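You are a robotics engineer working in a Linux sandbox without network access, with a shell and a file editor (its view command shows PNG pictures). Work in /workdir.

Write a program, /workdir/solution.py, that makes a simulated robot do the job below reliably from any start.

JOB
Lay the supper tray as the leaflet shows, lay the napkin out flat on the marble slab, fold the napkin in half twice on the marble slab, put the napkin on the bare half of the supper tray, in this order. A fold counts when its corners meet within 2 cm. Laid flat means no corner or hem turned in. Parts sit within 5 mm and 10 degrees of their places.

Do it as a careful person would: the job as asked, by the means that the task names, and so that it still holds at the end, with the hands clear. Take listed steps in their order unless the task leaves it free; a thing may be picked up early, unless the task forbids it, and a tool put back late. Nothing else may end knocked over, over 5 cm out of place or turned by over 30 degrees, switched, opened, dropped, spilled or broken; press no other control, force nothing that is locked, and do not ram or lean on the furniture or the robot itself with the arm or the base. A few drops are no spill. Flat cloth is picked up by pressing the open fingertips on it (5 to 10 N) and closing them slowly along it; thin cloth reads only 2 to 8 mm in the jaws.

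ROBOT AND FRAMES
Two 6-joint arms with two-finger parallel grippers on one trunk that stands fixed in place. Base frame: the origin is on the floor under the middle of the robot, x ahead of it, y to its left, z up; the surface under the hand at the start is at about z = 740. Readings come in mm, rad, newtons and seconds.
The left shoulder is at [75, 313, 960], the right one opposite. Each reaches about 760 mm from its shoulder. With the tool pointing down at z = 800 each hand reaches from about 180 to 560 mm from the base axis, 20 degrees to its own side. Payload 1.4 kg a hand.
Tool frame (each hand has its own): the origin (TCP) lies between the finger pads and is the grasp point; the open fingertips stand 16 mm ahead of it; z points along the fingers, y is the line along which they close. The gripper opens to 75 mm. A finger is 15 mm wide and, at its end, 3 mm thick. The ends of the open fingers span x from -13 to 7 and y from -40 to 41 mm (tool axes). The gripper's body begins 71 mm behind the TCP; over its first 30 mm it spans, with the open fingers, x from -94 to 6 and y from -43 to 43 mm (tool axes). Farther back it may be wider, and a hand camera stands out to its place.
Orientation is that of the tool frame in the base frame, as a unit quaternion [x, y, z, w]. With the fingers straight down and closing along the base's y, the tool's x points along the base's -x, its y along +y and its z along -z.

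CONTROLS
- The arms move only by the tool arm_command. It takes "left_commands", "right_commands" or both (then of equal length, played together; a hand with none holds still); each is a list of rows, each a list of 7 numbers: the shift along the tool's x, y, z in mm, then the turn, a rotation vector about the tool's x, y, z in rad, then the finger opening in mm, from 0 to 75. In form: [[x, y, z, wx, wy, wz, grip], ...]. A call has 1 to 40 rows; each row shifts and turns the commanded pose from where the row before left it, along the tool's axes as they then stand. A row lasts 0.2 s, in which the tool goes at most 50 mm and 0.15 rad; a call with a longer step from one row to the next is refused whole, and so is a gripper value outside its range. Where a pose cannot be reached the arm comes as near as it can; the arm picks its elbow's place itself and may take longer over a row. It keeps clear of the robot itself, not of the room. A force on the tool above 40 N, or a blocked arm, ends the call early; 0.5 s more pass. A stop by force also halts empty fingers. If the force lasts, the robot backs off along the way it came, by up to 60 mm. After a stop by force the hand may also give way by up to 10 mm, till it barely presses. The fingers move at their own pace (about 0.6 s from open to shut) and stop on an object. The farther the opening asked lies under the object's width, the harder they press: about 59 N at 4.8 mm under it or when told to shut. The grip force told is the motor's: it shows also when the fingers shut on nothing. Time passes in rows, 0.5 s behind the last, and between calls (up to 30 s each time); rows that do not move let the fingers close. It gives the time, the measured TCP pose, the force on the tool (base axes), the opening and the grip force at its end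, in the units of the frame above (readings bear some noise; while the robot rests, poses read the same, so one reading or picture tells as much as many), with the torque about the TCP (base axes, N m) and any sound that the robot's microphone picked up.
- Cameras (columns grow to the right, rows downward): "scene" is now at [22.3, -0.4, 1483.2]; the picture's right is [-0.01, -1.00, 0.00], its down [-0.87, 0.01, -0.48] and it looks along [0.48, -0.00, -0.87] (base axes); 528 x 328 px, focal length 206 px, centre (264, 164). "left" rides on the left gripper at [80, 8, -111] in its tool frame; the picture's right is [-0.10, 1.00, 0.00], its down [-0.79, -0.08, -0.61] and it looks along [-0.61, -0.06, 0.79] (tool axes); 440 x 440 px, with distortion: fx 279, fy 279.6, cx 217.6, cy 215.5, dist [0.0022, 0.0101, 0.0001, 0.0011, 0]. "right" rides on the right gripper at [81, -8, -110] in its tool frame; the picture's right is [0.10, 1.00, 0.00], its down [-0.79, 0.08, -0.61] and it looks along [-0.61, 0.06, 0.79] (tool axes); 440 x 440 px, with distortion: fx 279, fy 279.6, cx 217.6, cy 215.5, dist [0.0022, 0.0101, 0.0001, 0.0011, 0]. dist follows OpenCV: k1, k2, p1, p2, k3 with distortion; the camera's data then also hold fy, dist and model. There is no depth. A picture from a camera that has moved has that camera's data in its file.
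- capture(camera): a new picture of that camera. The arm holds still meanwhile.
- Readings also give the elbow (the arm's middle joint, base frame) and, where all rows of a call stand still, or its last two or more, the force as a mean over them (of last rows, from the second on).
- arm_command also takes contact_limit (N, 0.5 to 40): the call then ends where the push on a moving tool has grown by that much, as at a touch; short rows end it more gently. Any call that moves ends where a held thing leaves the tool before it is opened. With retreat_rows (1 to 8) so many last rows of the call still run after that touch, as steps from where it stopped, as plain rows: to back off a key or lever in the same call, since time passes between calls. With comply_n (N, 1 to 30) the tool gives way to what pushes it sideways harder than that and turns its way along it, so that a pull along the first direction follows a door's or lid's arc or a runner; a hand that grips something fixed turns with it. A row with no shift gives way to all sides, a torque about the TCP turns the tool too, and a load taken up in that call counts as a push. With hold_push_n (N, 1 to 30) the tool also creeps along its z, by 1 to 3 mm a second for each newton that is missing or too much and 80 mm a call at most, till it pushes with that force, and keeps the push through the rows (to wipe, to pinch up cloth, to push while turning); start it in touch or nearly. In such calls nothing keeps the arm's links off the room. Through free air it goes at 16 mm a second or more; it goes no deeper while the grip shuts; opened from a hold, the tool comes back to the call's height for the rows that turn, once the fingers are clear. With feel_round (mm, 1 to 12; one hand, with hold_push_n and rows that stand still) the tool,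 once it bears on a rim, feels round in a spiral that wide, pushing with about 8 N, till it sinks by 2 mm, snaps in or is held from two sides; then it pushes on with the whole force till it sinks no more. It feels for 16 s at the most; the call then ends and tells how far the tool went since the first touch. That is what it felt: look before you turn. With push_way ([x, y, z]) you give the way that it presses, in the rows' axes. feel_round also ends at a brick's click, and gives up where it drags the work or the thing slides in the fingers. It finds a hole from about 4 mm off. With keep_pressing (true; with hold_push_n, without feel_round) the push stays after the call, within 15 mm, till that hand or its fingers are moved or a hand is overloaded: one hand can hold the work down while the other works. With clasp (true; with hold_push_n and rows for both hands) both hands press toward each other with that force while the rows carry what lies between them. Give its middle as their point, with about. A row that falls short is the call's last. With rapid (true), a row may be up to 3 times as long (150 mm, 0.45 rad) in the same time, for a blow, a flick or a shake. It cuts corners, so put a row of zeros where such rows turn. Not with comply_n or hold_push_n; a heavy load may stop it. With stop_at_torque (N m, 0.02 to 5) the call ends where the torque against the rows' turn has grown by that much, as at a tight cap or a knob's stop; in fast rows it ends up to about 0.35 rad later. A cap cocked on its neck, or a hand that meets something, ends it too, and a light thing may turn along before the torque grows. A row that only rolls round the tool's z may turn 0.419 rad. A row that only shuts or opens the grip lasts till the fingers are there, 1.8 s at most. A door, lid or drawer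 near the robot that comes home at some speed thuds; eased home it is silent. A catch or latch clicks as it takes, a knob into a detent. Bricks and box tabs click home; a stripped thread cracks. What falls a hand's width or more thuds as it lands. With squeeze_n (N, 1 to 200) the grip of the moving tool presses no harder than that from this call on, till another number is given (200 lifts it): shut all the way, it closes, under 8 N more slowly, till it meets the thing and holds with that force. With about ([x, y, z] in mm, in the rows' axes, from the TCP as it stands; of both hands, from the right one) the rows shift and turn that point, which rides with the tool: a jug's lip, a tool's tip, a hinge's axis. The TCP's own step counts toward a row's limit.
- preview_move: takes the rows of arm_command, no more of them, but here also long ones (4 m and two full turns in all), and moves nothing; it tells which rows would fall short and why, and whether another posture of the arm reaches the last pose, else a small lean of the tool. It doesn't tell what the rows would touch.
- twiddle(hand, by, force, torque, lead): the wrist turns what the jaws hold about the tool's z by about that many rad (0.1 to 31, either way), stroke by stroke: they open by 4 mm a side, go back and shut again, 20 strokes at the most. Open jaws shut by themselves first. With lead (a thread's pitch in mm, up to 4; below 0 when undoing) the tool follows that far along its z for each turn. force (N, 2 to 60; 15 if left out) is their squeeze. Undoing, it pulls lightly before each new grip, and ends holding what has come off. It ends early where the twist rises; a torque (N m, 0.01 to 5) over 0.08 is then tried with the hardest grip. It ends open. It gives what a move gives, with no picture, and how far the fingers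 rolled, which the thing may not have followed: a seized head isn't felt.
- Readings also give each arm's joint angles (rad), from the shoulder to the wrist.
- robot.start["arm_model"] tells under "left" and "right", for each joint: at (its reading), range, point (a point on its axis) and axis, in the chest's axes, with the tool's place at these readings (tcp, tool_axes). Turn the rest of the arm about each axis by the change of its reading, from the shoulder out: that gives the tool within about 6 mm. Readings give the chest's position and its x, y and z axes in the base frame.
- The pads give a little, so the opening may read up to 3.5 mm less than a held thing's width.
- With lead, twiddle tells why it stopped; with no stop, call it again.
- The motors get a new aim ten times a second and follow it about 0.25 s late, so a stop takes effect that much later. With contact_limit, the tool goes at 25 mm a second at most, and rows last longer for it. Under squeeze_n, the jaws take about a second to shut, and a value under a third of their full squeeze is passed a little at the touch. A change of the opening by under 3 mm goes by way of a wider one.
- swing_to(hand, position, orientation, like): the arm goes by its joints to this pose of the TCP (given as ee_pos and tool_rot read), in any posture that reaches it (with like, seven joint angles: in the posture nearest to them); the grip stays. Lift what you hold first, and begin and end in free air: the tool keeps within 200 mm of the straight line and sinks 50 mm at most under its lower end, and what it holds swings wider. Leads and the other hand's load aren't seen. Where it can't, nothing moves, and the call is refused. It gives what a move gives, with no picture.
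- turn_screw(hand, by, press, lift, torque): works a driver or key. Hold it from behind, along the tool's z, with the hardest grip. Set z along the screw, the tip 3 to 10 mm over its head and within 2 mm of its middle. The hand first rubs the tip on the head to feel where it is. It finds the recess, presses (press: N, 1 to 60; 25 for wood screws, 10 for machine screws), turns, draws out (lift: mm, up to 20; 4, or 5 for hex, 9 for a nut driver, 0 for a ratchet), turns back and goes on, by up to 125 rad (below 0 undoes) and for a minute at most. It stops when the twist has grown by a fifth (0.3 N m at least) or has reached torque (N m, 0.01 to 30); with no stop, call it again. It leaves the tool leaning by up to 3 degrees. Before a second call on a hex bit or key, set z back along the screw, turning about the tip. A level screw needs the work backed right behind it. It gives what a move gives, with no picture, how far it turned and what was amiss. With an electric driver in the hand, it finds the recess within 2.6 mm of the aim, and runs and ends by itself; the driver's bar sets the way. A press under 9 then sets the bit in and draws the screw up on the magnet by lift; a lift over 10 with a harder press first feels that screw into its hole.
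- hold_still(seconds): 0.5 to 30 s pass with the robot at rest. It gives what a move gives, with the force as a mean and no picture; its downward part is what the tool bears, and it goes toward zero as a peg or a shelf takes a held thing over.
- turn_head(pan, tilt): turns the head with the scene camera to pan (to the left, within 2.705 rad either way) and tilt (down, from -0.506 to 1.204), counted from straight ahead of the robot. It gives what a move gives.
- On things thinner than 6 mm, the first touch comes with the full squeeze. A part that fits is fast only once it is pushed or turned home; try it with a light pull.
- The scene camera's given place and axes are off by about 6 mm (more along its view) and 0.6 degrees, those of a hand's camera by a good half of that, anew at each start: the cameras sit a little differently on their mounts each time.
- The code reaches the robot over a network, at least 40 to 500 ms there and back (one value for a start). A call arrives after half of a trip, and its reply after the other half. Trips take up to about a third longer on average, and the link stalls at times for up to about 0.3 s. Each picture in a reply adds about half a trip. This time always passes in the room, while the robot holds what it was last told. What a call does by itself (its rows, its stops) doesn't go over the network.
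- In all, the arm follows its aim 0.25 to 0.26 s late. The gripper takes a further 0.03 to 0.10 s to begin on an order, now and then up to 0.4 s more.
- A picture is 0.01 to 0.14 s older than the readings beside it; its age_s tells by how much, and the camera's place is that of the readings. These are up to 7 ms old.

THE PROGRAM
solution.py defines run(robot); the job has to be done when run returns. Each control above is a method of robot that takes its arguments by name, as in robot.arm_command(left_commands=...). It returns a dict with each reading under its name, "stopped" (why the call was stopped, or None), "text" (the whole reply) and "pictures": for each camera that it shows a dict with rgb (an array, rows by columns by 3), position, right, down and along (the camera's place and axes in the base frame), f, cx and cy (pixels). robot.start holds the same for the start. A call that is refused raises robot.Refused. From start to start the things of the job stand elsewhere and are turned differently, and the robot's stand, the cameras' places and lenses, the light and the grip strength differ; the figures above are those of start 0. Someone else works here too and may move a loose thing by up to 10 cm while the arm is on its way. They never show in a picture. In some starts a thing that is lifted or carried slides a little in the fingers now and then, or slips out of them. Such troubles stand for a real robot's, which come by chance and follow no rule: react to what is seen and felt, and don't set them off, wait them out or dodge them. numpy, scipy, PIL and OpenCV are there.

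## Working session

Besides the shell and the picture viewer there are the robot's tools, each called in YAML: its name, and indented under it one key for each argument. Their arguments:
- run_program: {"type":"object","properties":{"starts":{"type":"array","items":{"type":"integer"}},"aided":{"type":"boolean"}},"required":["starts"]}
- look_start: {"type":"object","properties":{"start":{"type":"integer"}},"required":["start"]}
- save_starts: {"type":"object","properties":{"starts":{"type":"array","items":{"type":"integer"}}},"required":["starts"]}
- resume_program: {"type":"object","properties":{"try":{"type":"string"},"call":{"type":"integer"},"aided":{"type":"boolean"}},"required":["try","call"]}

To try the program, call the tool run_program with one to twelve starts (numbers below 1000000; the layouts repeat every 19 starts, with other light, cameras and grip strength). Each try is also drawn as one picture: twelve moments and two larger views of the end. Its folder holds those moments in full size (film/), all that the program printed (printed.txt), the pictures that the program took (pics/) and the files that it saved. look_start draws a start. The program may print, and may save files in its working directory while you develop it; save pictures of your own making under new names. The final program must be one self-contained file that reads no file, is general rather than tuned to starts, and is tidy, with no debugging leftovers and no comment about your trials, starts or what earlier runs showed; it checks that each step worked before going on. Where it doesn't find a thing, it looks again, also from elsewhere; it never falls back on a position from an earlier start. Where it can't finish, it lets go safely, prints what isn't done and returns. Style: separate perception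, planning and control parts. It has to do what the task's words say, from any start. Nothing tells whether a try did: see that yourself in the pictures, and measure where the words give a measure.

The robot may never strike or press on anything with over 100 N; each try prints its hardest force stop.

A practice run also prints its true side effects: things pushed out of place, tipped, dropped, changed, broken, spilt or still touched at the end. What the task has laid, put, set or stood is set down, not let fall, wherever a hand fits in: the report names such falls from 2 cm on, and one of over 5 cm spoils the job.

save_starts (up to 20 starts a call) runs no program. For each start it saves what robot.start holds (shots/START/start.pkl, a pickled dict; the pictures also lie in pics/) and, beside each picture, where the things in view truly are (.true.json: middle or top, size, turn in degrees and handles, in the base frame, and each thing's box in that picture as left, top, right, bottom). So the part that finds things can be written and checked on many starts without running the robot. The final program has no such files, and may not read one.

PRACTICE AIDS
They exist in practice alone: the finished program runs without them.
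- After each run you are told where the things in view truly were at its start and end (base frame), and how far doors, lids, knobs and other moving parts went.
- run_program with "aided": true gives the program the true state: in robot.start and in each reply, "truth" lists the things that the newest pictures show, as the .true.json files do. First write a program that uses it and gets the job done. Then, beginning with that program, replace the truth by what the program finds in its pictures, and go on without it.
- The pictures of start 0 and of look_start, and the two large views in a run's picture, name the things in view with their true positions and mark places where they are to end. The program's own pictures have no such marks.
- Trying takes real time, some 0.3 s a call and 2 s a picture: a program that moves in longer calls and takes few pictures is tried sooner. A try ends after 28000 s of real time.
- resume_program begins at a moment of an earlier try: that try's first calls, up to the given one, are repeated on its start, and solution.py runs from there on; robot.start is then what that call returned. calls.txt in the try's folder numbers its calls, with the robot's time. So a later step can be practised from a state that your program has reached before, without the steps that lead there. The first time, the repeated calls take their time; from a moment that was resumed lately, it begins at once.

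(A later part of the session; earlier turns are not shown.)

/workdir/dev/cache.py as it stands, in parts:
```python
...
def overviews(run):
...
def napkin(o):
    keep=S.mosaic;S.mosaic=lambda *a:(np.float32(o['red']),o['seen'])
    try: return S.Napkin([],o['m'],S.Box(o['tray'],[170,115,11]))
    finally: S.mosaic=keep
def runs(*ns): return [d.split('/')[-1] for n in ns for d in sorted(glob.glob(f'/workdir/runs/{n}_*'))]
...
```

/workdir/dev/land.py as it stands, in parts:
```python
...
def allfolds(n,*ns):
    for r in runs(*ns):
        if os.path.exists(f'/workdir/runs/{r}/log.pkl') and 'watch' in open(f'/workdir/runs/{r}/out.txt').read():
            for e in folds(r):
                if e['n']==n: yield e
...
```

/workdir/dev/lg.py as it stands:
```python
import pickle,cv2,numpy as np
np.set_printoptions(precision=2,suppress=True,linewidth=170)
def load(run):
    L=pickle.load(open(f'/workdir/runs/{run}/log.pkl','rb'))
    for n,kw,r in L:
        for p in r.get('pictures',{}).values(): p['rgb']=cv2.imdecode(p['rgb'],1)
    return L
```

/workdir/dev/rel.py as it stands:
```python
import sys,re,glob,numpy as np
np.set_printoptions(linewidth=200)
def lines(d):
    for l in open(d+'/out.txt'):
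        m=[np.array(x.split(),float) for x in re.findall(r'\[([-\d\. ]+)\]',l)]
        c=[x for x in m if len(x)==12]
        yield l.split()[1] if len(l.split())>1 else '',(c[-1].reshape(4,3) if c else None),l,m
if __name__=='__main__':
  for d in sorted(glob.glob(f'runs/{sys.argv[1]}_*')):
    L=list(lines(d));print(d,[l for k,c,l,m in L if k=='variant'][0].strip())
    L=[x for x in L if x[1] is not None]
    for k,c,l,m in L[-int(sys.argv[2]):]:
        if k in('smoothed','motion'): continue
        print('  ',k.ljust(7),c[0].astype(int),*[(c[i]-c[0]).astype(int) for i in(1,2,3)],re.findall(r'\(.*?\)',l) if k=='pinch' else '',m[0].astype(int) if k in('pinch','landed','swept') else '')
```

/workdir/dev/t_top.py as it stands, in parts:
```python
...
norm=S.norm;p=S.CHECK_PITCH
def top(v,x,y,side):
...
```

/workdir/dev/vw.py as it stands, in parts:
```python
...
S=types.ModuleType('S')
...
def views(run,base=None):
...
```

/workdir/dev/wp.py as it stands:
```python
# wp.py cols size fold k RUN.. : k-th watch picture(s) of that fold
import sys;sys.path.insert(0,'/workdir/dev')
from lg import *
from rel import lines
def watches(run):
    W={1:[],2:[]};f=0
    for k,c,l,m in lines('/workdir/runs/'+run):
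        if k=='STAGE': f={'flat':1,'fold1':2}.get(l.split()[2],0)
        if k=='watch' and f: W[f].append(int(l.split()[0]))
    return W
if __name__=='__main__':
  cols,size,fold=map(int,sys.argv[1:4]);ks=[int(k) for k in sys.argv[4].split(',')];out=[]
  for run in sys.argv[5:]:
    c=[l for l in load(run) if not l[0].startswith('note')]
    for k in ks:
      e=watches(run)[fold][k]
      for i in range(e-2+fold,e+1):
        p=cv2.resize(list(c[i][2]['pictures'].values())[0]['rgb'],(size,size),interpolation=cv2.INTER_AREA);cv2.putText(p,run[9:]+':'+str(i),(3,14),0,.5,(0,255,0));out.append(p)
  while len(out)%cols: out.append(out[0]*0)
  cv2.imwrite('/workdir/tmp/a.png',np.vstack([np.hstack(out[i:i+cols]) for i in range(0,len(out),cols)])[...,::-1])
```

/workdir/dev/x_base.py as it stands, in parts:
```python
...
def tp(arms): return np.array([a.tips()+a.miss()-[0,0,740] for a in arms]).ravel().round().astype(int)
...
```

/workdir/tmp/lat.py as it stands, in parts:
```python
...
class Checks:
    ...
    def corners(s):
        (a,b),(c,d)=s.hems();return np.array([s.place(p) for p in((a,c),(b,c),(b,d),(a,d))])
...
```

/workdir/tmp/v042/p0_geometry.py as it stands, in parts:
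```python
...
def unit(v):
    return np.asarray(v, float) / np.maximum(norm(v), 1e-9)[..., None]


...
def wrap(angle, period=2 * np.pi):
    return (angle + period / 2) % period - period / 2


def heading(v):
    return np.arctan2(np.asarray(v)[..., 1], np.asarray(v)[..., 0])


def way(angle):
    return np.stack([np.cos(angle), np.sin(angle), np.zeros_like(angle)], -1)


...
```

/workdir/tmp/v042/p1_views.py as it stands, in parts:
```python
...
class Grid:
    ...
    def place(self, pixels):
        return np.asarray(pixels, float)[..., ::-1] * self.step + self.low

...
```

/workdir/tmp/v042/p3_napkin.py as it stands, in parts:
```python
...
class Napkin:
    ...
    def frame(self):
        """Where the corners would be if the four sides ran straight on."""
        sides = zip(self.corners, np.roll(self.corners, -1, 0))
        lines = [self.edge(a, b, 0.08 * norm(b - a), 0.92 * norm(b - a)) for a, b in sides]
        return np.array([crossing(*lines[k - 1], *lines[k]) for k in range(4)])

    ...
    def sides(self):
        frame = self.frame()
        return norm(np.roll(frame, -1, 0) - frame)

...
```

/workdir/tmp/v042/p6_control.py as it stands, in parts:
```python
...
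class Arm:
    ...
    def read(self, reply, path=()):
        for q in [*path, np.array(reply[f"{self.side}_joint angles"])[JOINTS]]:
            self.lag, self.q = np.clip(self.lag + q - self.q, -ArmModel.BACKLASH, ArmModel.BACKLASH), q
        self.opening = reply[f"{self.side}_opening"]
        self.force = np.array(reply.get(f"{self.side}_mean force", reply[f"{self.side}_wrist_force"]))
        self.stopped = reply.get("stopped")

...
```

```bash
cd /workdir/dev && cat > t_top2.py <<'E'
exec(open('t_top.py').read().split('R=[]')[0])
import re
R=[]
for e in allfolds(2,'035','036','042'):
    vs,C,t=e['watch'][-1];y=S.unit((C[0]-C[3])*[1,1,0]);x=np.cross(y,S.UP)
    O=[o for o in overviews(e['run']) if o['call']<e['call']][-1];N=napkin(O);near=N.weave.corners[0,0]
    l=[l for l in open(f"/workdir/runs/{e['run']}/out.txt") if l.startswith(f"{e['call']} pinch")][0];op=re.findall(r'\((.*?),',l);tp=np.array(re.findall(r'\[([-\d\. ]+)\]',l)[0].split(),float).reshape(2,3)
    C0=O['C'][np.argsort(S.heading(O['C']-O['C'].mean(0))%(2*np.pi))]
    for h in(0,1):
        o=C[(0,3)[h]];F=e['LOOK'];d=(F[1]-F[0],F[2]-F[3])[h]
        c,z,sl,yaw,a0,a1,sp,tip=top(vs[h],x,y,1-2*h)
        hem=(c-o)@x-near*p;res=S.wrap(d@x-hem,p)
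        v0,C1,_=e['watch'][0];t0=v0[h].tool[0]+v0[h].tool[1]@S.TIPS
        C2=e['watch'][1][1]
        R.append((h,d@x-res-(tip-o)@x,f"{e['run'][:3]} {e['run'][9:]:>4}{'LR'[h]} err {d@x:4.0f},{d@y:3.0f} stored {d@x-res-(tip-o)@x:3.0f} F {(C1[(0,3)[h]]-t0)@x+t0[2]-740:4.0f} zb {C1[(0,3)[h]][2]-740:3.0f} op {op[h]} corner {np.round(C1[1+h]-t0)} moved {(e['pinch']-C0)[(0,3)[h]][:2].round()} at {(tp[h]-C0[1+h])[:2].round()} z0 {C0[1+h][2]-740:.0f} later {(C-C1)[(0,3)[h]]@x:.0f} {(C-C2)[(0,3)[h]]@x:.0f}"))
for r in sorted(R): print(r[2])
E
python3 t_top2.py
```

```text
035   98L err  -82, -9 stored -35 F  296 zb   1 op 1.8 corner [-1. 14. 13.] moved [-14.   2.] at [ 25. -20.] z0 14 later 40 35
036  122L err  -27,  1 stored   3 F  335 zb  11 op 1.4 corner [-7.  2. -1.] moved [-4. -1.] at [ 3. -4.] z0 24 later 18 10
035   83L err   -0, -1 stored  16 F  324 zb   4 op 2.2 corner [-1.  7. 15.] moved [-9. -3.] at [ 23. -18.] z0 13 later 0 -3
036  128L err   -8,  6 stored  17 F  340 zb   8 op 1.7 corner [ 3.  8. 15.] moved [-7. -3.] at [ 9. -7.] z0 15 later -1 2
036  147L err  -19,  8 stored  18 F  346 zb   9 op 1.4 corner [ 4.  6. 15.] moved [-7. -3.] at [ 8. -6.] z0 14 later 1 5
042  115L err  -13,  8 stored  18 F  333 zb  12 op 1.7 corner [-1. 16. 16.] moved [-3. -2.] at [ 17. -17.] z0 13 later 4 6
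042  114L err  -19, 11 stored  18 F  334 zb   1 op 1.6 corner [-2. 15. 17.] moved [-3. -2.] at [ 21. -17.] z0 14 later 15 8
042  132L err  -10,  0 stored  18 F  336 zb   7 op 1.9 corner [-0. 11. 15.] moved [-3. -6.] at [  4. -10.] z0 16 later -0 4
042  126L err   -3,  3 stored  19 F  339 zb   8 op 1.9 corner [-1. 13. 15.] moved [-5.  2.] at [ 16. -15.] z0 11 later 6 4
042  130L err   -9, 14 stored  19 F  339 zb   1 op 1.6 corner [-1. 17. 15.] moved [-5. -3.] at [  9. -18.] z0 16 later 2 4
036  141L err  -10, 11 stored  20 F  339 zb   3 op 1.9 corner [ 2.  8. 14.] moved [-9. -3.] at [ 14. -11.] z0 16 later 7 1
035   78L err  -20, 10 stored  21 F  349 zb   2 op 1.8 corner [ 3. 11. 13.] moved [-6.  1.] at [15. -9.] z0 14 later 5 3
036  124L err  -19, 15 stored  21 F  334 zb   8 op 1.8 corner [-2. 12. 16.] moved [-3.  0.] at [ 11. -15.] z0 15 later 13 7
035   90L err  -18,-13 stored  22 F  344 zb   6 op 1.6 corner [ 2.  8. 13.] moved [-6. -6.] at [ 17. -13.] z0 15 later -7 -0
036  117L err   -5, 10 stored  22 F  339 zb   1 op 1.6 corner [ 1. 12. 13.] moved [-8.  2.] at [  7. -13.] z0 16 later -3 0
042  119L err   -3,  6 stored  22 F  333 zb   5 op 1.7 corner [-6. 22. 14.] moved [-4.  1.] at [ 21. -23.] z0 12 later -1 1
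035  102L err   -7,  1 stored  23 F  339 zb   2 op 1.8 corner [-1. 12. 11.] moved [-5.  0.] at [ 16. -12.] z0 13 later -4 1
035  109L err  -12,  3 stored  23 F  346 zb   1 op 1.8 corner [ 4. 11. 12.] moved [-3. -4.] at [ 14. -12.] z0 15 later -2 0
042  125L err   20,-21 stored  24 F  346 zb  12 op 1.8 corner [-2.  6.  1.] moved [-5. -4.] at [26. -6.] z0 1 later 1 1
042  120L err   -6,  9 stored  25 F  341 zb   1 op 1.7 corner [ 5.  7. 12.] moved [-7. -1.] at [ 3. -7.] z0 15 later -0 -0
036  121L err   -3,  5 stored  25 F  338 zb   1 op 1.6 corner [ 1. 12. 14.] moved [-8. -2.] at [  4. -12.] z0 15 later -4 0
042  129L err   -9, 12 stored  26 F  337 zb   3 op 1.7 corner [ 1. 12. 16.] moved [-9.  2.] at [ 24. -21.] z0 2 later 10 7
036  143L err   -8,  4 stored  26 F  341 zb  13 op 1.9 corner [-0. 11. 14.] moved [ -5. -10.] at [  7. -13.] z0 16 later -4 0
035   86L err   -2,  6 stored  28 F  334 zb   6 op 1.8 corner [-2. 12. 16.] moved [-2. -7.] at [ 25. -19.] z0 13 later 0 0
036  135L err   -0,  4 stored  28 F  337 zb   1 op 1.6 corner [ 2.  3. 12.] moved [-5. -6.] at [ 3. -4.] z0 14 later 2 1
036  136L err   -0,  6 stored  29 F  329 zb  16 op 1.7 corner [-0. 12. 16.] moved [-8. -1.] at [ 12. -11.] z0 16 later -3 2
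035  105L err   -5,  3 stored  30 F  334 zb   2 op 1.7 corner [-1.  9. 20.] moved [-14.  -2.] at [ 20. -15.] z0 13 later 2 3
035  103L err   -5,  5 stored  31 F  347 zb  11 op 1.8 corner [ 8. 15. 15.] moved [-2. -5.] at [ 21. -17.] z0 12 later -1 0
042  123L err   10, -8 stored  32 F  312 zb  11 op 1.6 corner [ 0. -7. 16.] moved [-5. -2.] at [17. -8.] z0 17 later 5 3
035   79L err   -1,  3 stored  32 F  326 zb   9 op 1.7 corner [ 0.  5. 18.] moved [-12.   8.] at [ 13. -17.] z0 15 later 16 11
042  118L err    1, 10 stored  33 F  325 zb   7 op 1.6 corner [-0.  7. 20.] moved [-17.   4.] at [ 13. -12.] z0 16 later 10 9
035   84L err   27, -3 stored  62 F  313 zb   4 op 2.2 corner [-1. 11. 20.] moved [-16.   8.] at [ 19. -25.] z0 16 later 2 0
042  125R err -213,106 stored -193 F  347 zb  11 op 0.7 corner [ -32.   49. -128.] moved [-11.  -5.] at [-24.  12.] z0 14 later -11 -3
035   98R err  -24,  7 stored  -2 F  317 zb  13 op 2.2 corner [ 1. -6. -1.] moved [-12.   4.] at [23. 11.] z0 1 later -11 -5
035   90R err  -24,  9 stored   8 F  317 zb   8 op 1.8 corner [ -7. -12. -11.] moved [-11.  -5.] at [16. 32.] z0 1 later 8 7
035  103R err   -6,  0 stored   9 F  322 zb  12 op 1.9 corner [  1. -13.   0.] moved [-13.  -7.] at [20. 15.] z0 6 later 0 0
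036  136R err   -7, -0 stored  14 F  323 zb  20 op 1.7 corner [ -2. -12.  -1.] moved [-8. -1.] at [22. 16.] z0 8 later -2 -3
035  105R err  -11,  5 stored  14 F  325 zb   7 op 1.9 corner [  3. -20.  -0.] moved [-15.   2.] at [17. 30.] z0 1 later 0 0
042  123R err    2, -6 stored  17 F  319 zb  13 op 8.1 corner [ -7. -11.  17.] moved [-9. -4.] at [21.  8.] z0 7 later -2 -0
035   78R err    2,  6 stored  18 F  338 zb  17 op 1.8 corner [  5. -27.  11.] moved [-6. -1.] at [16. 28.] z0 1 later -1 1
035  102R err   -3, -3 stored  21 F  332 zb  13 op 1.8 corner [  3. -25.   8.] moved [-6. -1.] at [19. 26.] z0 2 later -0 -1
036  135R err  -15, 15 stored  23 F  326 zb  14 op 1.9 corner [  5. -13.  11.] moved [-13.  -7.] at [13. 24.] z0 1 later -6 0
036  147R err   -8,  2 stored  23 F  332 zb  10 op 1.7 corner [  3. -13.   4.] moved [-10.  -4.] at [14. 22.] z0 7 later 1 0
035   79R err    5, -4 stored  25 F  332 zb  14 op 1.7 corner [ -1. -20.   8.] moved [-4.  7.] at [23. 22.] z0 6 later -6 -3
036  121R err  -12, -5 stored  25 F  322 zb  18 op 1.8 corner [ -8. -18.  -5.] moved [-8.  0.] at [19. 16.] z0 1 later 1 1
042  119R err   -1, 10 stored  25 F  323 zb  16 op 1.3 corner [-11.   6.  -4.] moved [-7.  0.] at [17.  3.] z0 16 later 1 0
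036  128R err   -5,  1 stored  26 F  334 zb  12 op 1.7 corner [  3. -12.   1.] moved [-10.  -5.] at [15. 18.] z0 1 later 0 0
036  141R err   -8,  5 stored  27 F  333 zb  17 op 1.6 corner [  2. -11.  -0.] moved [-12.  -7.] at [15. 20.] z0 1 later -7 -1
042  115R err    1,  0 stored  27 F  331 zb  15 op 1.6 corner [ -1. -14.  11.] moved [-7. -2.] at [13. 14.] z0 7 later 0 0
036  124R err    2,  7 stored  28 F  331 zb  15 op 1.8 corner [  1. -13.  13.] moved [-3. -1.] at [22. 17.] z0 8 later -8 0
042  114R err    4,  5 stored  28 F  322 zb  22 op 1.6 corner [ 0. -7. 12.] moved [-6. -2.] at [10.  9.] z0 11 later -6 -1
035  109R err   -3,  5 stored  28 F  334 zb  16 op 2.2 corner [  2. -22.  -1.] moved [-11.  -3.] at [20. 25.] z0 1 later 0 0
036  122R err    9, -7 stored  29 F  320 zb  19 op 1.7 corner [  2. -12.  -1.] moved [-10.  -3.] at [ 9. 21.] z0 6 later -10 1
042  126R err   -2,  6 stored  29 F  325 zb  23 op 1.9 corner [ 1. -0. -1.] moved [-6.  1.] at [16.  7.] z0 1 later 5 8
042  132R err   -5, -3 stored  33 F  334 zb  10 op 1.5 corner [  2. -10.  -2.] moved [-11.  -6.] at [15. 17.] z0 1 later -1 -1
035   84R err    1, -9 stored  34 F  331 zb  18 op 1.6 corner [  4. -16.  11.] moved [-10.   2.] at [18. 22.] z0 5 later -18 -3
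036  143R err    4, -0 stored  39 F  323 zb  15 op 1.9 corner [ 2. -9.  7.] moved [-20. -12.] at [16. 20.] z0 1 later 1 -0
035   86R err    7,  0 stored  40 F  320 zb  22 op 1.8 corner [  2. -16.   8.] moved [-14.  -9.] at [19. 19.] z0 12 later 2 3
042  130R err   13, 10 stored  41 F  321 zb  12 op 1.9 corner [ 0. -7.  3.] moved [-11.  -6.] at [27. 10.] z0 1 later 0 0
036  117R err    8,  8 stored  41 F  337 zb  14 op 1.6 corner [  1. -13.  11.] moved [-7.  1.] at [12. 14.] z0 7 later 0 0
042  129R err    8,  9 stored  48 F  318 zb  21 op 1.7 corner [ 3. -6.  0.] moved [-9. -1.] at [22.  9.] z0 1 later -4 3
035   83R err   26, -0 stored  49 F  320 zb  24 op 1.9 corner [  1. -17.  16.] moved [-12.  -4.] at [21. 18.] z0 3 later 20 25
042  118R err   18, 10 stored  51 F  318 zb  16 op 2.0 corner [  0. -10.  -0.] moved [-13.  -3.] at [18. 15.] z0 8 later -5 -1
042  120R err   27, 22 stored  65 F  325 zb   9 op 2.0 corner [ 3. -6.  5.] moved [-14.   0.] at [11. 19.] z0 5 later 1 1
```

```bash
cd /workdir/dev && cat > t_top3.py <<'E'
exec(open('t_top.py').read().split('R=[]')[0])
import re
R=[]
for e in allfolds(2,'035','036','042'):
    vs,C,t=e['watch'][-1];y=S.unit((C[0]-C[3])*[1,1,0]);x=np.cross(y,S.UP);M=np.array([x,y,S.UP]).T
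    for h in(0,1):
        o=C[(0,3)[h]];F=e['LOOK'];d=(F[1]-F[0],F[2]-F[3])[h]
        c,z,sl,yaw,a0,a1,sp,tip=top(vs[h],x,y,1-2*h)
        hem=(c-o)@x+.5*p;res=S.wrap(d@x-hem,p)
        T=lambda w:[v.tool[0]+v.tool[1]@S.TIPS for v in w[0]]
        R.append((h,d@x-res-(tip-o)@x,f"{e['run'][:3]} {e['run'][9:]:>4}{'LR'[h]} err {d@x:4.0f},{d@y:3.0f} stored {d@x-res-(tip-o)@x:3.0f} tip {tip.round()} "+' '.join(str(np.degrees(np.arcsin(w[0][h].tool[1][:,2]@M))[:2].round().astype(int)) for w in e['watch'][:2]+e['watch'][-1:])+f" BC {[int(norm(w[1][1]-w[1][2])) for w in e['watch'][:2]+e['watch'][-1:]]} tt {[int(norm(T(w)[0]-T(w)[1])) for w in e['watch'][:2]+e['watch'][-1:]]} A {a0:.2f} {a1:.2f}"))
for r in sorted(R): 
    if r[0]: print(r[2])
E
python3 t_top3.py; python3 wp.py 6 300 1 0,1,-1 042_start118 042_start120 042_start119 042_start115 035_start98 035_start102 036_start121 036_start124
```

```text
042  125R err -213,106 stored -203 tip [438.  88. 755.] [0 5] [ 4 10] [ 8 13] BC [265, 263, 267] tt [275, 277, 278] A 0.24 0.26
035   98R err  -24,  7 stored  -2 tip [427. 178. 757.] [ 3 13] [12 25] [13 25] BC [274, 271, 271] tt [254, 252, 252] A 0.36 0.20
035   90R err  -24,  9 stored   8 tip [432. 148. 755.] [ 3 13] [ 7 15] [11 19] BC [267, 265, 260] tt [246, 244, 245] A 0.23 0.12
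035  103R err   -6,  0 stored   9 tip [427.  -4. 767.] [ 0 11] [ 0 11] [ 0 10] BC [294, 294, 295] tt [266, 264, 265] A 0.42 0.37
036  136R err   -7, -0 stored  14 tip [431. 149. 757.] [ 4 13] [11 20] [12 19] BC [291, 287, 289] tt [267, 264, 265] A 0.40 0.35
035  105R err  -11,  5 stored  14 tip [442. 110. 753.] [1 6] [ 8 14] [ 9 14] BC [285, 284, 284] tt [256, 256, 256] A 0.42 0.39
042  123R err    2, -6 stored  17 tip [430. 160. 754.] [ 2 17] [ 9 26] [10 25] BC [278, 280, 281] tt [273, 273, 274] A 0.41 0.30
035   78R err    2,  6 stored  18 tip [445. 180. 756.] [ 3 12] [10 20] [14 25] BC [294, 295, 295] tt [255, 256, 254] A 0.45 0.35
035  102R err   -3, -3 stored  21 tip [453. 159. 753.] [ 7 16] [16 22] [16 22] BC [296, 297, 299] tt [260, 260, 262] A 0.46 0.32
036  135R err  -15, 15 stored  23 tip [454. 162. 755.] [ 9 12] [18 18] [18 16] BC [283, 281, 283] tt [266, 262, 265] A 0.42 0.31
036  147R err   -8,  2 stored  23 tip [446. 165. 755.] [ 4 13] [11 20] [15 23] BC [282, 281, 282] tt [263, 262, 264] A 0.46 0.32
035   79R err    5, -4 stored  25 tip [426. 161. 762.] [ 1 15] [ 5 21] [ 8 25] BC [285, 286, 288] tt [259, 260, 262] A 0.46 0.29
036  121R err  -12, -5 stored  25 tip [413. 148. 755.] [ 5 19] [ 7 17] [10 21] BC [291, 290, 292] tt [260, 258, 261] A 0.38 0.26
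042  119R err   -1, 10 stored  25 tip [420.  95. 755.] [0 6] [ 4 11] [ 7 15] BC [285, 278, 273] tt [268, 266, 266] A 0.26 0.19
036  128R err   -5,  1 stored  26 tip [447. 164. 760.] [ 4 12] [12 20] [16 23] BC [283, 281, 280] tt [263, 262, 262] A 0.46 0.31
036  141R err   -8,  5 stored  27 tip [432.  16. 754.] [ 0 12] [ 0 11] [ 0 10] BC [285, 283, 285] tt [265, 264, 265] A 0.45 0.36
042  115R err    1,  0 stored  27 tip [426.  66. 756.] [1 7] [1 6] [ 5 10] BC [298, 295, 297] tt [268, 265, 268] A 0.46 0.35
036  124R err    2,  7 stored  28 tip [442. 109. 757.] [1 6] [ 8 14] [ 8 14] BC [295, 295, 296] tt [269, 269, 269] A 0.45 0.33
042  114R err    4,  5 stored  28 tip [443.  64. 757.] [0 6] [0 7] [ 4 10] BC [295, 293, 296] tt [273, 271, 272] A 0.44 0.36
035  109R err   -3,  5 stored  28 tip [429. 150. 752.] [ 0 12] [ 6 20] [ 7 20] BC [289, 286, 287] tt [256, 255, 254] A 0.46 0.34
036  122R err    9, -7 stored  29 tip [439.  29. 757.] [-1 13] [-1 11] [-1 10] BC [276, 277, 277] tt [261, 260, 261] A 0.48 0.37
042  126R err   -2,  6 stored  29 tip [436.  83. 756.] [1 7] [ 4 11] [ 4 10] BC [283, 283, 283] tt [270, 269, 268] A 0.44 0.41
042  132R err   -5, -3 stored  33 tip [434. 134. 754.] [1 7] [ 9 16] [13 18] BC [287, 283, 285] tt [265, 261, 265] A 0.45 0.34
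035   84R err    1, -9 stored  34 tip [441.  52. 762.] [2 2] [2 1] [6 4] BC [284, 281, 285] tt [256, 251, 256] A 0.42 0.42
036  143R err    4, -0 stored  39 tip [442.  90. 756.] [2 2] [9 9] [10  8] BC [282, 280, 281] tt [262, 259, 260] A 0.41 0.34
035   86R err    7,  0 stored  40 tip [436.  82. 764.] [0 7] [ 4 10] [ 4 10] BC [289, 289, 290] tt [261, 261, 263] A 0.41 0.41
042  130R err   13, 10 stored  41 tip [437.  80. 761.] [2 2] [9 9] [10  9] BC [295, 292, 292] tt [270, 267, 266] A 0.43 0.36
036  117R err    8,  8 stored  41 tip [425. 152. 758.] [ 4 12] [11 20] [12 20] BC [290, 291, 293] tt [265, 263, 265] A 0.42 0.25
042  129R err    8,  9 stored  48 tip [420. 110. 750.] [1 7] [ 6 16] [ 7 16] BC [288, 286, 285] tt [269, 268, 267] A 0.42 0.33
035   83R err   26, -0 stored  49 tip [456. 159. 755.] [ 1 12] [12 23] [17 27] BC [280, 283, 284] tt [256, 256, 256] A 0.45 0.21
042  118R err   18, 10 stored  51 tip [422. 166. 758.] [ 4 13] [10 20] [11 20] BC [279, 277, 278] tt [261, 259, 261] A 0.45 0.29
042  120R err   27, 22 stored  65 tip [410.  93. 758.] [1 2] [4 6] [ 8 10] BC [281, 282, 282] tt [268, 267, 269] A 0.31 0.35
```

View /workdir/tmp/a.png

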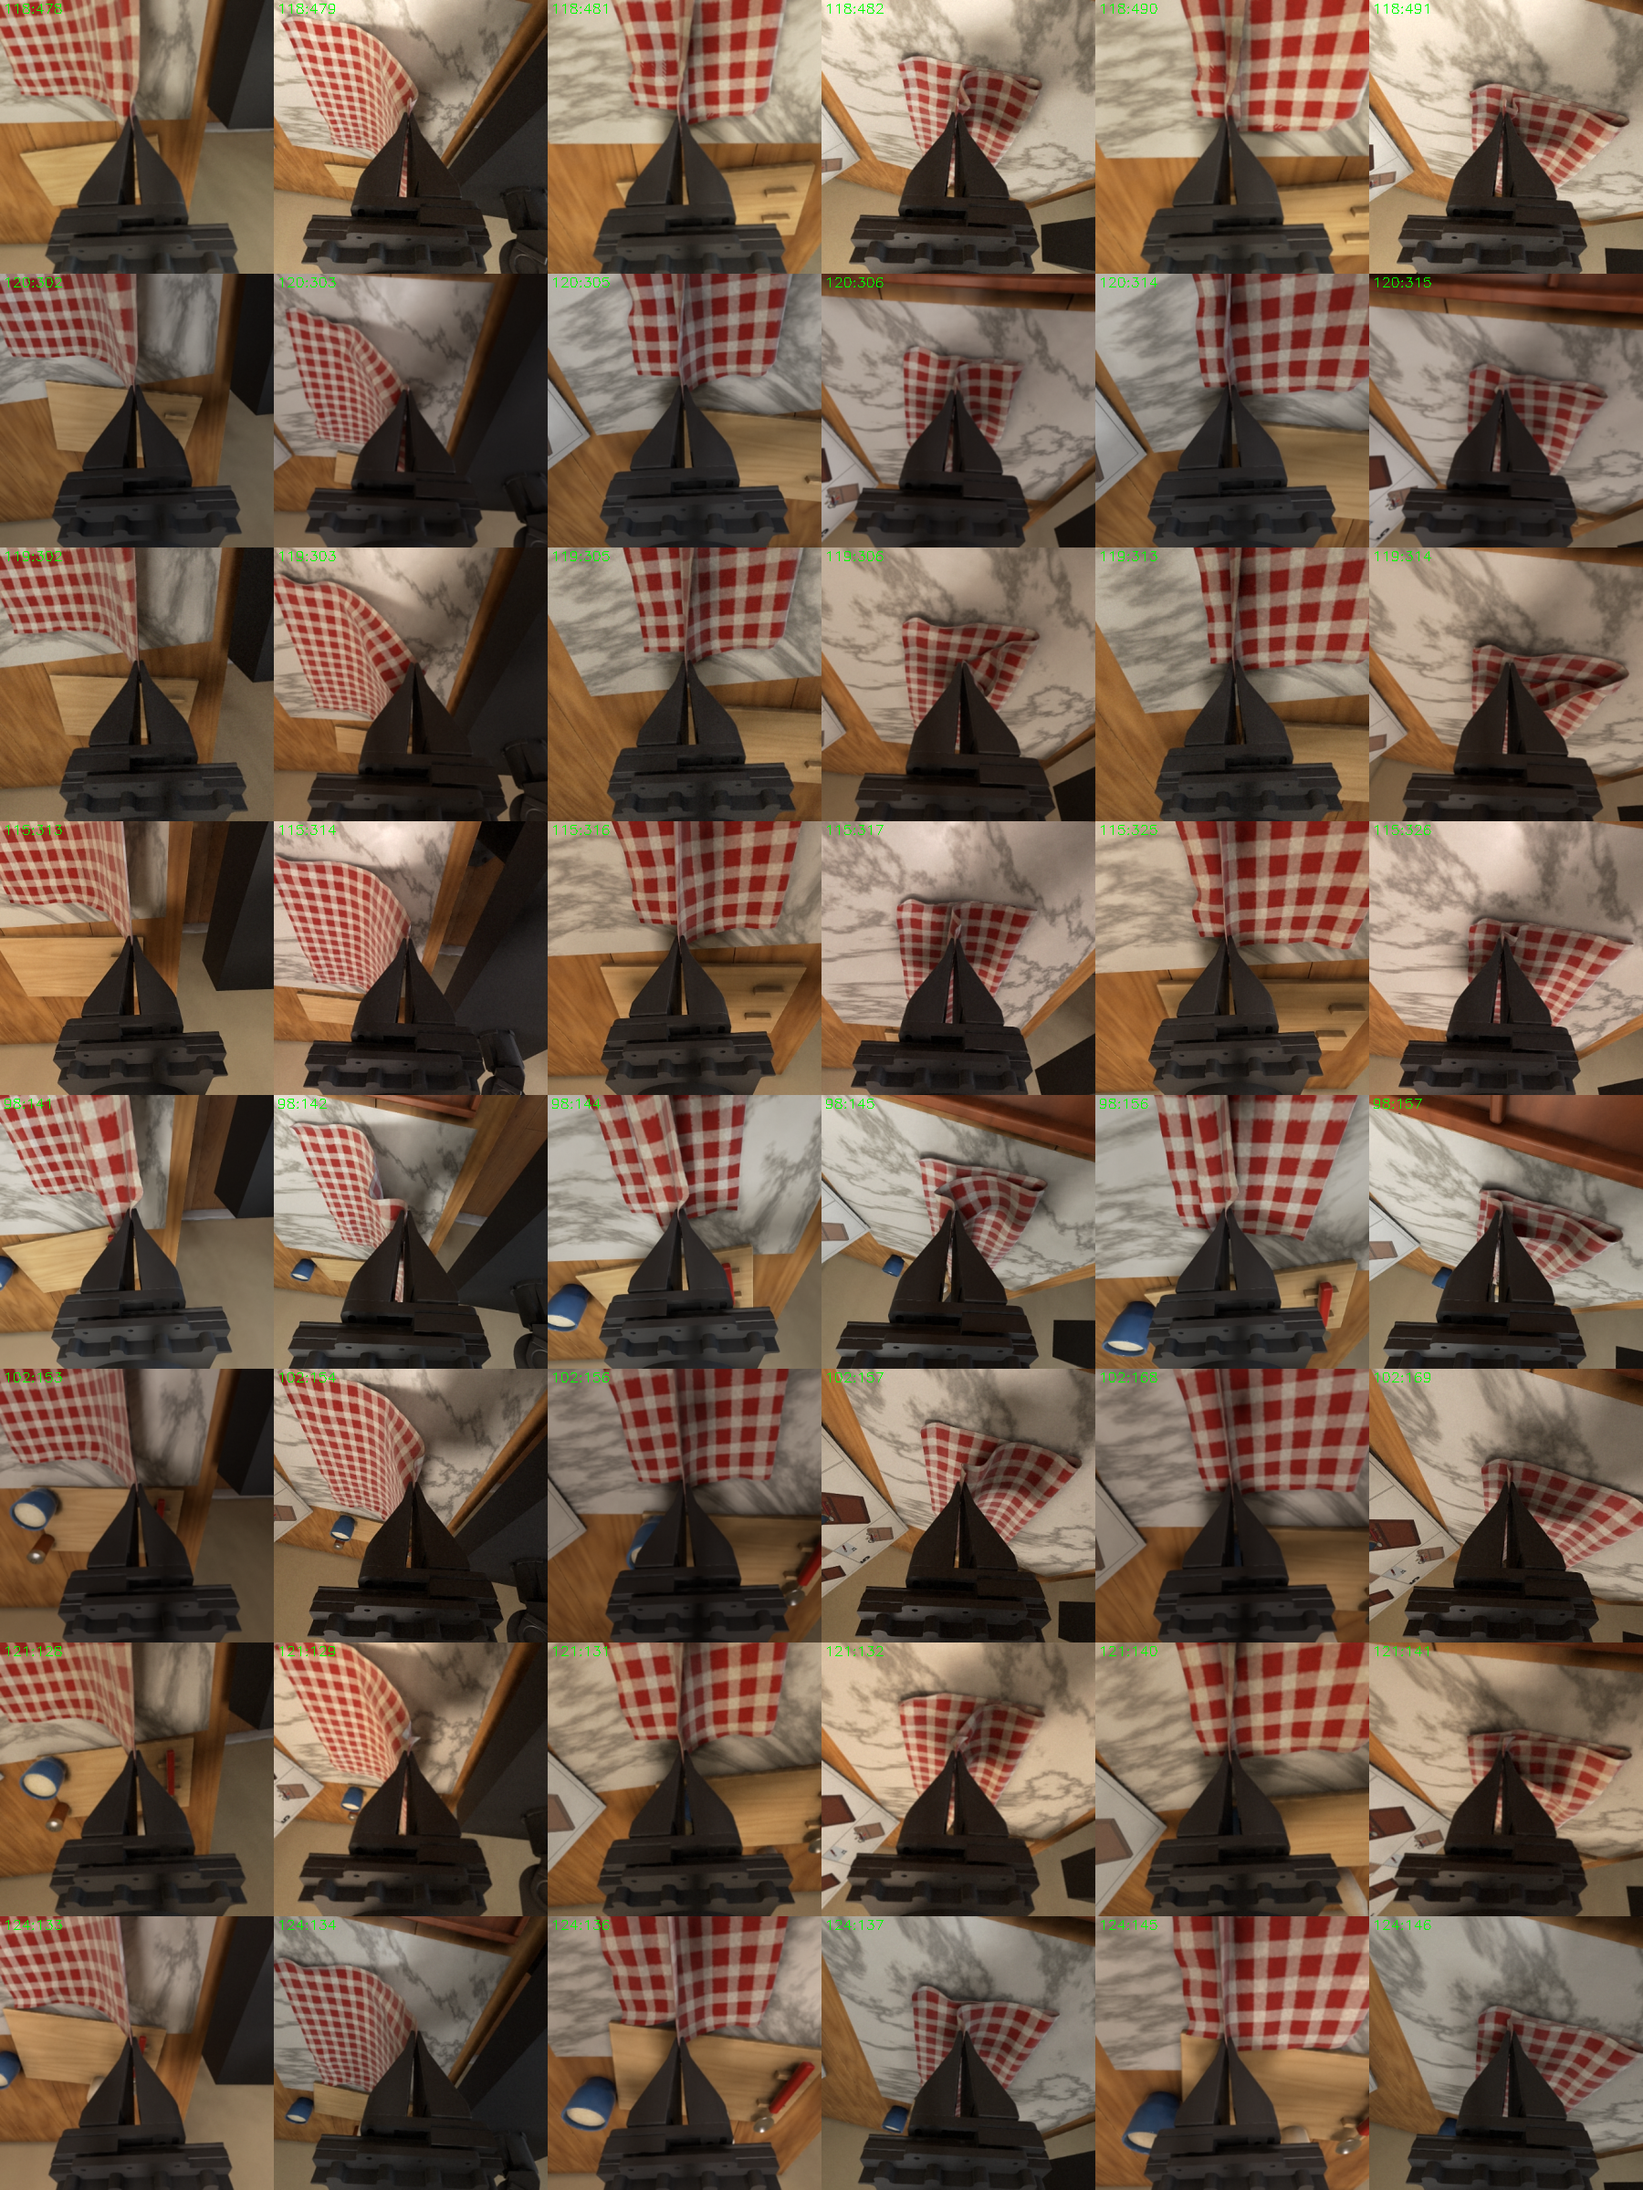

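```bash
cd /workdir/dev
cat > t_ver.py <<'E'
from cache import *
norm=S.norm;X=[];Y=[]
for r in runs('035','036','042'):
    if not os.path.exists(f'/workdir/runs/{r}/log.pkl'): continue
    A=overviews(r);fl=[o for o in A if o['stage']=='flat'];O=[o for o in A if o['stage']=='fold1']
    if not O: continue
    C=fl[0]['C'];I=np.argsort(S.heading(C-C.mean(0))%(2*np.pi));o=O[-1];C=o['C'][I];N=napkin(o);W=N.weave;F=N.frame();N0=napkin(fl[0])
    y=S.unit(F[3]-F[0]);x=np.cross(y,S.UP);M=np.array([x,y]).T
    n=W.numbers;rows=[(n[:,0]==k).sum() for k in range(int(n[:,0].min()),int(n[:,0].max())+1)]
    s=f'{r[9:]:>4} {N.sides().astype(int)} {np.array(rows)}'
    for h,(col,sp,fa,t,b) in enumerate([(N0.weave.corners[2,1],3,2,1,0),(N0.weave.corners[0,1],0,1,2,3)]):
        P=np.array([W.place([k-N0.weave.corners[0,0],col]) for k in np.arange(n[:,0].min(),n[:,0].max()+2)]);Lt=(P-F[sp])@x;k=np.abs(Lt-138).argmin()
        d=(C[t]-C[b])@M;s+=f" | {'LR'[h]} err {d[0]:4.0f},{d[1]:3.0f} Lt {Lt[k]:4.0f} out {((F[fa]-P[k])@M).round()}"
    print(s)
E
python3 t_ver.py
```

```text
 102 [149 280 143 299] [12 12 13 13 13 12  8] | L err  -12,  0 Lt  135 out [9. 1.] | R err   -4, -4 Lt  142 out [7. 5.]
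 103 [141 298 140 287] [12 13 13 13 12 12] | L err   -6,  3 Lt  141 out [-1.  7.] | R err    4,  1 Lt  142 out [-0.  0.]
 105 [137 288 146 291] [12 13 13 13 13 13] | L err   -4,  3 Lt  146 out [-0. -1.] | R err    8,  5 Lt  143 out [-6.  1.]
 109 [143 290 146 295] [13 12 13 12 12 12  1] | L err  -12,  4 Lt  131 out [16. -0.] | R err    6,  6 Lt  147 out [-3. -3.]
  78 [145 281 147 299] [11 12 12 12 12 12  5] | L err  -21, 12 Lt  130 out [17. -4.] | R err    2,  5 Lt  142 out [4. 2.]
  79 [145 277 144 300] [12 12 13 13 13 13  4] | L err   -2,  1 Lt  137 out [7. 0.] | R err    2, -2 Lt  147 out [-2.  3.]
  83 [143 281 143 295] [ 4 12 12 13 13 13 13] | L err    9,  3 Lt  147 out [-4. -6.] | R err   25, -1 Lt  132 out [11.  3.]
  84 [140 283 138 277] [12 12 12 12 12 12] | L err   38,  3 Lt  148 out [-9. -2.] | R err    1, -8 Lt  145 out [-4.  1.]
  86 [138 288 146 285] [12 12 12 12 12 12] | L err   -4,  6 Lt  141 out [6. 3.] | R err   13,  3 Lt  144 out [-6. -1.]
  90 [152 290 138 284] [ 5 11 11 12 12 13 12] | L err    6,  1 Lt  146 out [ -8. -22.] | R err   31,  8 Lt  134 out [ 18. -35.]
  98 [112 295 135 294] [12 13 11 19 13  7] | L err  -85, -2 Lt  148 out [-13.  11.] | R err   -5, 11 Lt  126 out [-15. -10.]
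 117 [139 300 146 292] [12 12 12 12 12 12] | L err   -6,  8 Lt  135 out [11.  1.] | R err   10, 10 Lt  147 out [ -8. -10.]
 121 [138 284 145 290] [12 12 12 12 13 12] | L err   -2,  4 Lt  141 out [ 5. -1.] | R err    7,  8 Lt  148 out [-10.  -4.]
 122 [142 282 149 298] [12 13 12 13 13 12] | L err  -28, -0 Lt  129 out [ 20. -11.] | R err   18, -5 Lt  144 out [-2. -4.]
 124 [144 291 151 294] [12 13 13 13 13 13  8] | L err  -19, 12 Lt  132 out [19. -1.] | R err    5,  6 Lt  147 out [-2. -1.]
 128 [147 274 143 294] [12 13 13 13 13 13 10] | L err  -14,  4 Lt  130 out [13. -3.] | R err   -4,  0 Lt  143 out [4. 3.]
 135 [137 288 146 288] [13 13 13 13 12 11] | L err   -1,  3 Lt  147 out [-1.  2.] | R err   -7, 23 Lt  142 out [-5. -9.]
 136 [144 284 143 293] [12 12 12 13 13 13] | L err   -1,  6 Lt  141 out [ 2. -2.] | R err    5,  3 Lt  149 out [-5.  3.]
 141 [142 289 147 296] [13 13 13 13 13 13  7] | L err  -14,  7 Lt  133 out [14. -1.] | R err   -4,  5 Lt  138 out [5. 0.]
 143 [148 288 142 287] [13 13 13 13 13 13] | L err   -9,  3 Lt  136 out [7. 3.] | R err    0,  3 Lt  143 out [5. 1.]
 147 [143 277 149 290] [12 13 13 13 13 13  7] | L err  -20,  7 Lt  133 out [16. -5.] | R err   -4, -0 Lt  135 out [9. 2.]
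 114 [146 296 146 289] [13 13 13 13 13 13  6] | L err  -18, 12 Lt  132 out [14. -3.] | R err    4,  5 Lt  144 out [ 2. -4.]
 115 [148 288 146 294] [13 13 13 13 13 13  9] | L err  -13,  8 Lt  130 out [17. -1.] | R err    1,  0 Lt  143 out [ 6. -0.]
 118 [138 288 139 289] [11 12 12 12 12 12] | L err    1, 10 Lt  142 out [-3. -2.] | R err   18, 10 Lt  149 out [-11.  -5.]
 119 [139 298 144 291] [ 2 12 12 13 13 12 13] | L err   -2,  6 Lt  146 out [-2.  3.] | R err   -0, 10 Lt  145 out [-6. -9.]
 120 [149 292 133 289] [ 5 12 12 13 13 10 12] | L err   -5, 10 Lt  141 out [-8.  0.] | R err   29, 19 Lt  142 out [  8. -17.]
 123 [141 288 138 293] [12 12 12 13 13 12] | L err   10, -8 Lt  145 out [-6.  1.] | R err    2, -6 Lt  146 out [-4.  2.]
 125 [292 322  46 268] [1] | L err   29,  1 Lt   50 out [-22. 440.] | R err -219,-93 Lt   37 out [238. 403.]
 126 [151 286 142 295] [13 13 13 13 13 13  5] | L err   -3,  3 Lt  140 out [ 2. -3.] | R err   -2,  6 Lt  145 out [7. 2.]
 129 [140 294 144 296] [13 13 12 13 12 12] | L err   -8, 12 Lt  140 out [ 4. -2.] | R err    8,  9 Lt  148 out [-7. -3.]
 130 [139 296 145 291] [12 12 13 13 13 12] | L err   -8, 15 Lt  143 out [2. 1.] | R err   14,  9 Lt  144 out [-4. -6.]
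 132 [146 289 143 300] [12 13 13 13 13 13  9] | L err  -10,  1 Lt  132 out [12. -1.] | R err   -5, -3 Lt  140 out [6. 4.]
```

```bash
cd /workdir/dev && sed -n '/LOOK/,$p' ../runs/042_start125/out.txt | cut -c1-190 | head -48; cat ov.py; cd ..; python3 dev/f1.py 036 2; python3 dev/ov.py 042_start125
```

```text
333 LOOK 0.31 [212  53 229 208] 2  [403 241   1 413 116   1 347  61   1 270 209   1] 0.32 800.0
333 STEP draw_out
339 pinch [(2.1, -33, 0)] [413 231  10] [413 219   0 422 121   1 346  57   1 268 210   1] 0.32 797.0
345 LOOK 0.42 [208 138 244 204] 40  [475 299   1 475 184   1 387  62  11 312 236   1] 0.42 795.0
345 STEP spread
354 pinch [(1.8, 104, -20), (1.8, 123, 10)] [335 215  11 398  84  11] [475 299   1 471 182   1 403  71  20 326 249   5] 0.41 793.0
362 landed [276 312  13 282  80  13] [89, 90] [-4. -9.  3.  2. 10.  3.] [529 368   1 541  84   1 278  69  24 271 350   5] 0.87 766.0
370 swept [242 318   8 243  70   9] [529 368   1 540  84   1 257  81  13 258 350   0] 0.96 753.0
376 LOOK 0.97 [290 284 290 281] 144 [13  2  8 19  4  3  5  4] [529 368   1 540  84   1 257  81  13 259 351   1] 0.96 753.0
376 STEP spread
384 pinch [(1.8, -12, 19), (1.8, -21, -10)] [522 105   7 257  99  13] [528 358   1 529  96   2 253  98  30 258 350   1] 0.9 770.0
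387 landed [278 329  10 279  58  11] [75, 67] [-2. -7. -0. -1.  4.  1.] [516 361   2 287 336   3 272  52  27 537  83  15] 0.88 767.0
393 swept [244 333   9 242  54   9] [516 361   2 255 342  14 289  71  32 536  82  14] 0.89 772.0
399 LOOK 0.91 [264 286 261 293] 139 [18 20 17 14  4 16  3 15] [516 361   2 267 343  25 286  71  32 536  82  14] 0.89 772.0
399 STEP turn_hem_out
408 smoothed [516 361   2 234 337  12 302  60  21 536  82  14] 0.9 761.0
413 LOOK 0.92 [264 289 273 288] 139 [18 21 17  6  5 16  3 16] [516 361   2 234 337  12 302  60  21 536  82  14] 0.9 761.0
413 STEP iron_corners
419 smoothed [516 361   2 234 338  12 301  59  18 536  82  14] 0.9 758.0
425 smoothed [516 361   2 234 338  12 301  59  18 537  76  11] 0.9 758.0
431 smoothed [518 364   2 234 338  12 300  59  18 537  76  11] 0.9 758.0
435 LOOK 0.92 [265 288 273 285] 141 [17 17 12  5  4 15  3 16] [518 364   2 234 338  12 300  59  18 537  76  11] 0.9 758.0
435 STAGE flat
444 TROUBLE the fingers closed on nothing [None, None]
445 landed [269 328  10] [91] [-1. -0. -2.] [509 362   2 266 337  12 287  60  17 525  72  10] 0.88 766.0
448 swept [241 354   9] [509 362   2 235 337   1 287  59  16 525  72  10] 0.9 758.0
454 LOOK 0.9 [262 286 262 288] 137 [15 16 16  4  4 16  2 14] [509 362   2 235 337   1 287  59  16 525  72  10] 0.9 758.0
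463 TROUBLE the fingers closed on nothing [None, None]
464 landed [267 328  11] [88] [-1. -1. -1.] [494 368   2 264 335  24 276  61  15 511  78  10] 0.87 778.0
468 swept [239 354   8] [494 368   2 224 337   1 277  61  15 511  78  10] 0.9 759.0
474 LOOK 0.9 [262 288 255 290] 135  [494 368   2 224 337   1 277  61  15 511  78  10] 0.9 759.0
480 smoothed [500 366   2 223 338   1 279  63  15 514  76  11] 0.91 760.0
484 LOOK 0.93 [268 287 272 286] 141 [16 17 12  7  4 15  2 15] [500 366   2 223 338   1 279  63  15 514  76  11] 0.91 760.0
493 TROUBLE the fingers closed on nothing [None, None]
494 landed [247 337  11] [91] [-2. -1. -1.] [495 361   2 245 338  11 267  63  14 502  71  10] 0.89 771.0
499 swept [219 362   9] [495 361   2 220 340   1 267  63  14 502  71  10] 0.91 759.0
505 LOOK 0.92 [263 287 265 291] 143 [20 16 13  8  4 15  3 18] [495 361   2 220 340   1 267  63  14 502  71  10] 0.91 759.0
511 smoothed [509 359   2 228 339   1 280  64  14 514  69  11] 0.9 759.0
515 LOOK 0.92 [267 288 273 283] 141 [17 17 13  6  4 14  2 16] [509 359   2 228 339   1 280  64  14 514  69  11] 0.9 759.0
524 pinch [(1.8, 89, 0), (0.7, 89, 5)] [254 333  12 256  76  14] [504 355   2 253 337  14 268  62  14 503  64  10] 0.89 772.0
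527 watch [  1 -22  -4 -26] [255 342 140 256  67 141] [462 391  12 253 348 141 225 116  14 464 104  11] 0.77 895.0
530 watch [  2 -21  -3 -22] [422 364  48 412  87  51] [462 392  12 421 369  48 235 185  17 456 104  11] 0.59 807.0
539 watch [  0 -21  -7 -19] [455 368  14 437  90  16] [463 392  12 452 374  15 241 210  17 453 105  10] 0.54 779.0
539 landed [455 368  14 437  90  16] -0.01 [463 392  12 452 374  15 241 210  17 453 105  10] 0.54 779.0
540 opened [463 392  12 466 377  18 240 211  18 453 105  10] 0.55 776.0
541 risen [464 391  12 459 381  17 240 211  18 453 105  10] 0.55 777.0
550 smoothed [459 389   3 478 367  12 243 218  19 452 105  10] 0.54 773.0
555 LOOK 0.53 [292 321  43 272] 1  [459 389   3 478 367  12 243 218  19 452 105  10] 0.54 773.0
import sys;sys.path.insert(0,'/workdir/dev')
from vw import *
cols=int(sys.argv[1]);size=int(sys.argv[2]);out=[]
for run in sys.argv[3:]:
    run,*sel=run.replace('runs/','').split(':')
    L=load(run);V=views(run,os.environ.get('BASE'));i=-1;row=[]
    for n,kw,r in L:
        if not n.startswith('note'): i+=1
        if n=='note:napkin':
            vs=[V[k] for k in sorted(V) if k<=i][-kw['count']:];g=S.Grid(kw['slab']-220,kw['slab']+220,440/size/2)
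            im=cv2.resize(np.uint8(S.mosaic(vs,g.points(kw['slab'][2]+3),lambda v:v.rgb)[0]),(size,size),interpolation=cv2.INTER_AREA)
            for p,c in zip(vs[-1].truth['napkin']['own_corners'],((0,255,0),(0,255,255),(0,0,255),(255,255,0))): cv2.circle(im,tuple(np.int32(g.pixel(p)/2)),2,c,-1)
            im=top(im);cv2.putText(im,run[9:]+':'+str(i),(2,12),0,.4,(0,255,0));row.append(im)
    if sel: row=[row[int(k)] for k in sel if -len(row)<=int(k)<len(row)]
    out+=row
save(out,cols)
v0 117L 2.5,33,-4 p(49,-9,-9) w(-3,23) w(0,-1) w(0,2) tip(-71,-31,17) l(-25,-61,28)(-9,-50,19) o(-29,-57,26) r(-29,-57,26)(-1,28,9)b(0,0) s(-34,-64,11)(1,27,7)
v1 128L 2.6,10,0 p(55,-28,-5) w(0,-3) w(-1,0) w(-2,2) tip(-81,-27,12) l(-31,-64,20)(-25,-27,47) o(-17,-57,11) r(-10,9,5)(-20,30,-2)b(0,0) s(-8,12,0)(-19,31,-1)
v3 124L 8.0,-5,0 p(61,-19,13) w(3,-2) w(1,-3) w(0,-3) tip(-70,-25,14) l(-3,-21,34)(3,-23,43) o(1,-1,2) r(1,-1,2)(6,13,0)b(0,0) s(9,7,0)(2,13,0)
v4 122L 3.9,-1,0 p(61,-16,16) w(-1,-8) w(-1,-5) w(1,-5) tip(-72,-22,9) l(-9,-22,30)(1,-24,37) o(-6,2,9) r(-6,2,9)(5,13,14)b(0,0) s(-8,2,1)(4,16,0)
v5 135L 3.4,10,0 p(49,-26,3) w(0,-1) w(0,0) w(1,-1) tip(-78,-28,17) l(-33,-65,23)(5,-34,39) o(-40,-71,15) r(-40,-72,15)(7,4,5)b(0,0) s(-36,-68,16)(8,6,0)
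v6 143L 3.0,5,0 p(64,-22,18) w(0,-1) w(1,-3) w(1,-2) tip(-71,-33,16) l(-7,-40,43)(2,-37,37) o(2,-4,3) r(2,-4,3)(5,-1,2)b(0,0) s(4,-1,1)(5,-1,0)
v7 136L 2.9,9,-14 p(54,-11,12) w(0,-3) w(1,-3) w(2,-1) tip(-80,-31,16) l(-24,-42,32)(-16,-38,36) o(-22,10,16) r(-22,10,16)(-13,14,14)b(0,0) s(-14,15,11)(-11,17,10)
v8 121L 2.7,-5,0 p(47,-25,6) w(-1,2) w(-1,4) w(0,5) tip(-76,-31,17) l(-22,-48,28)(-6,-29,31) o(-25,10,18) r(-25,10,18)(-24,23,0)b(0,0) s(-20,14,3)(-22,23,0)
v9 141L 2.8,-1,0 p(60,-33,6) w(-2,-6) w(-1,-5) w(-1,-4) tip(-73,-27,15) l(-6,-46,30)(-8,-38,29) o(-6,3,8) r(-6,3,8)(-15,16,4)b(0,0) s(-4,7,0)(-14,17,0)
v10 147L 8.8,12,0 p(52,-14,13) w(1,-2) w(-1,2) w(0,3) tip(-70,-26,13) l(-15,-28,35)(-15,-12,44) o(-11,-12,16) r(-11,-12,16)(-9,0,13)b(0,2) s(-5,-5,13)(-9,2,9)Traceback (most recent call last):
  File "/workdir/dev/ov.py", line 3, in <module>
    cols=int(sys.argv[1]);size=int(sys.argv[2]);out=[]
ValueError: invalid literal for int() with base 10: '042_start125'
```

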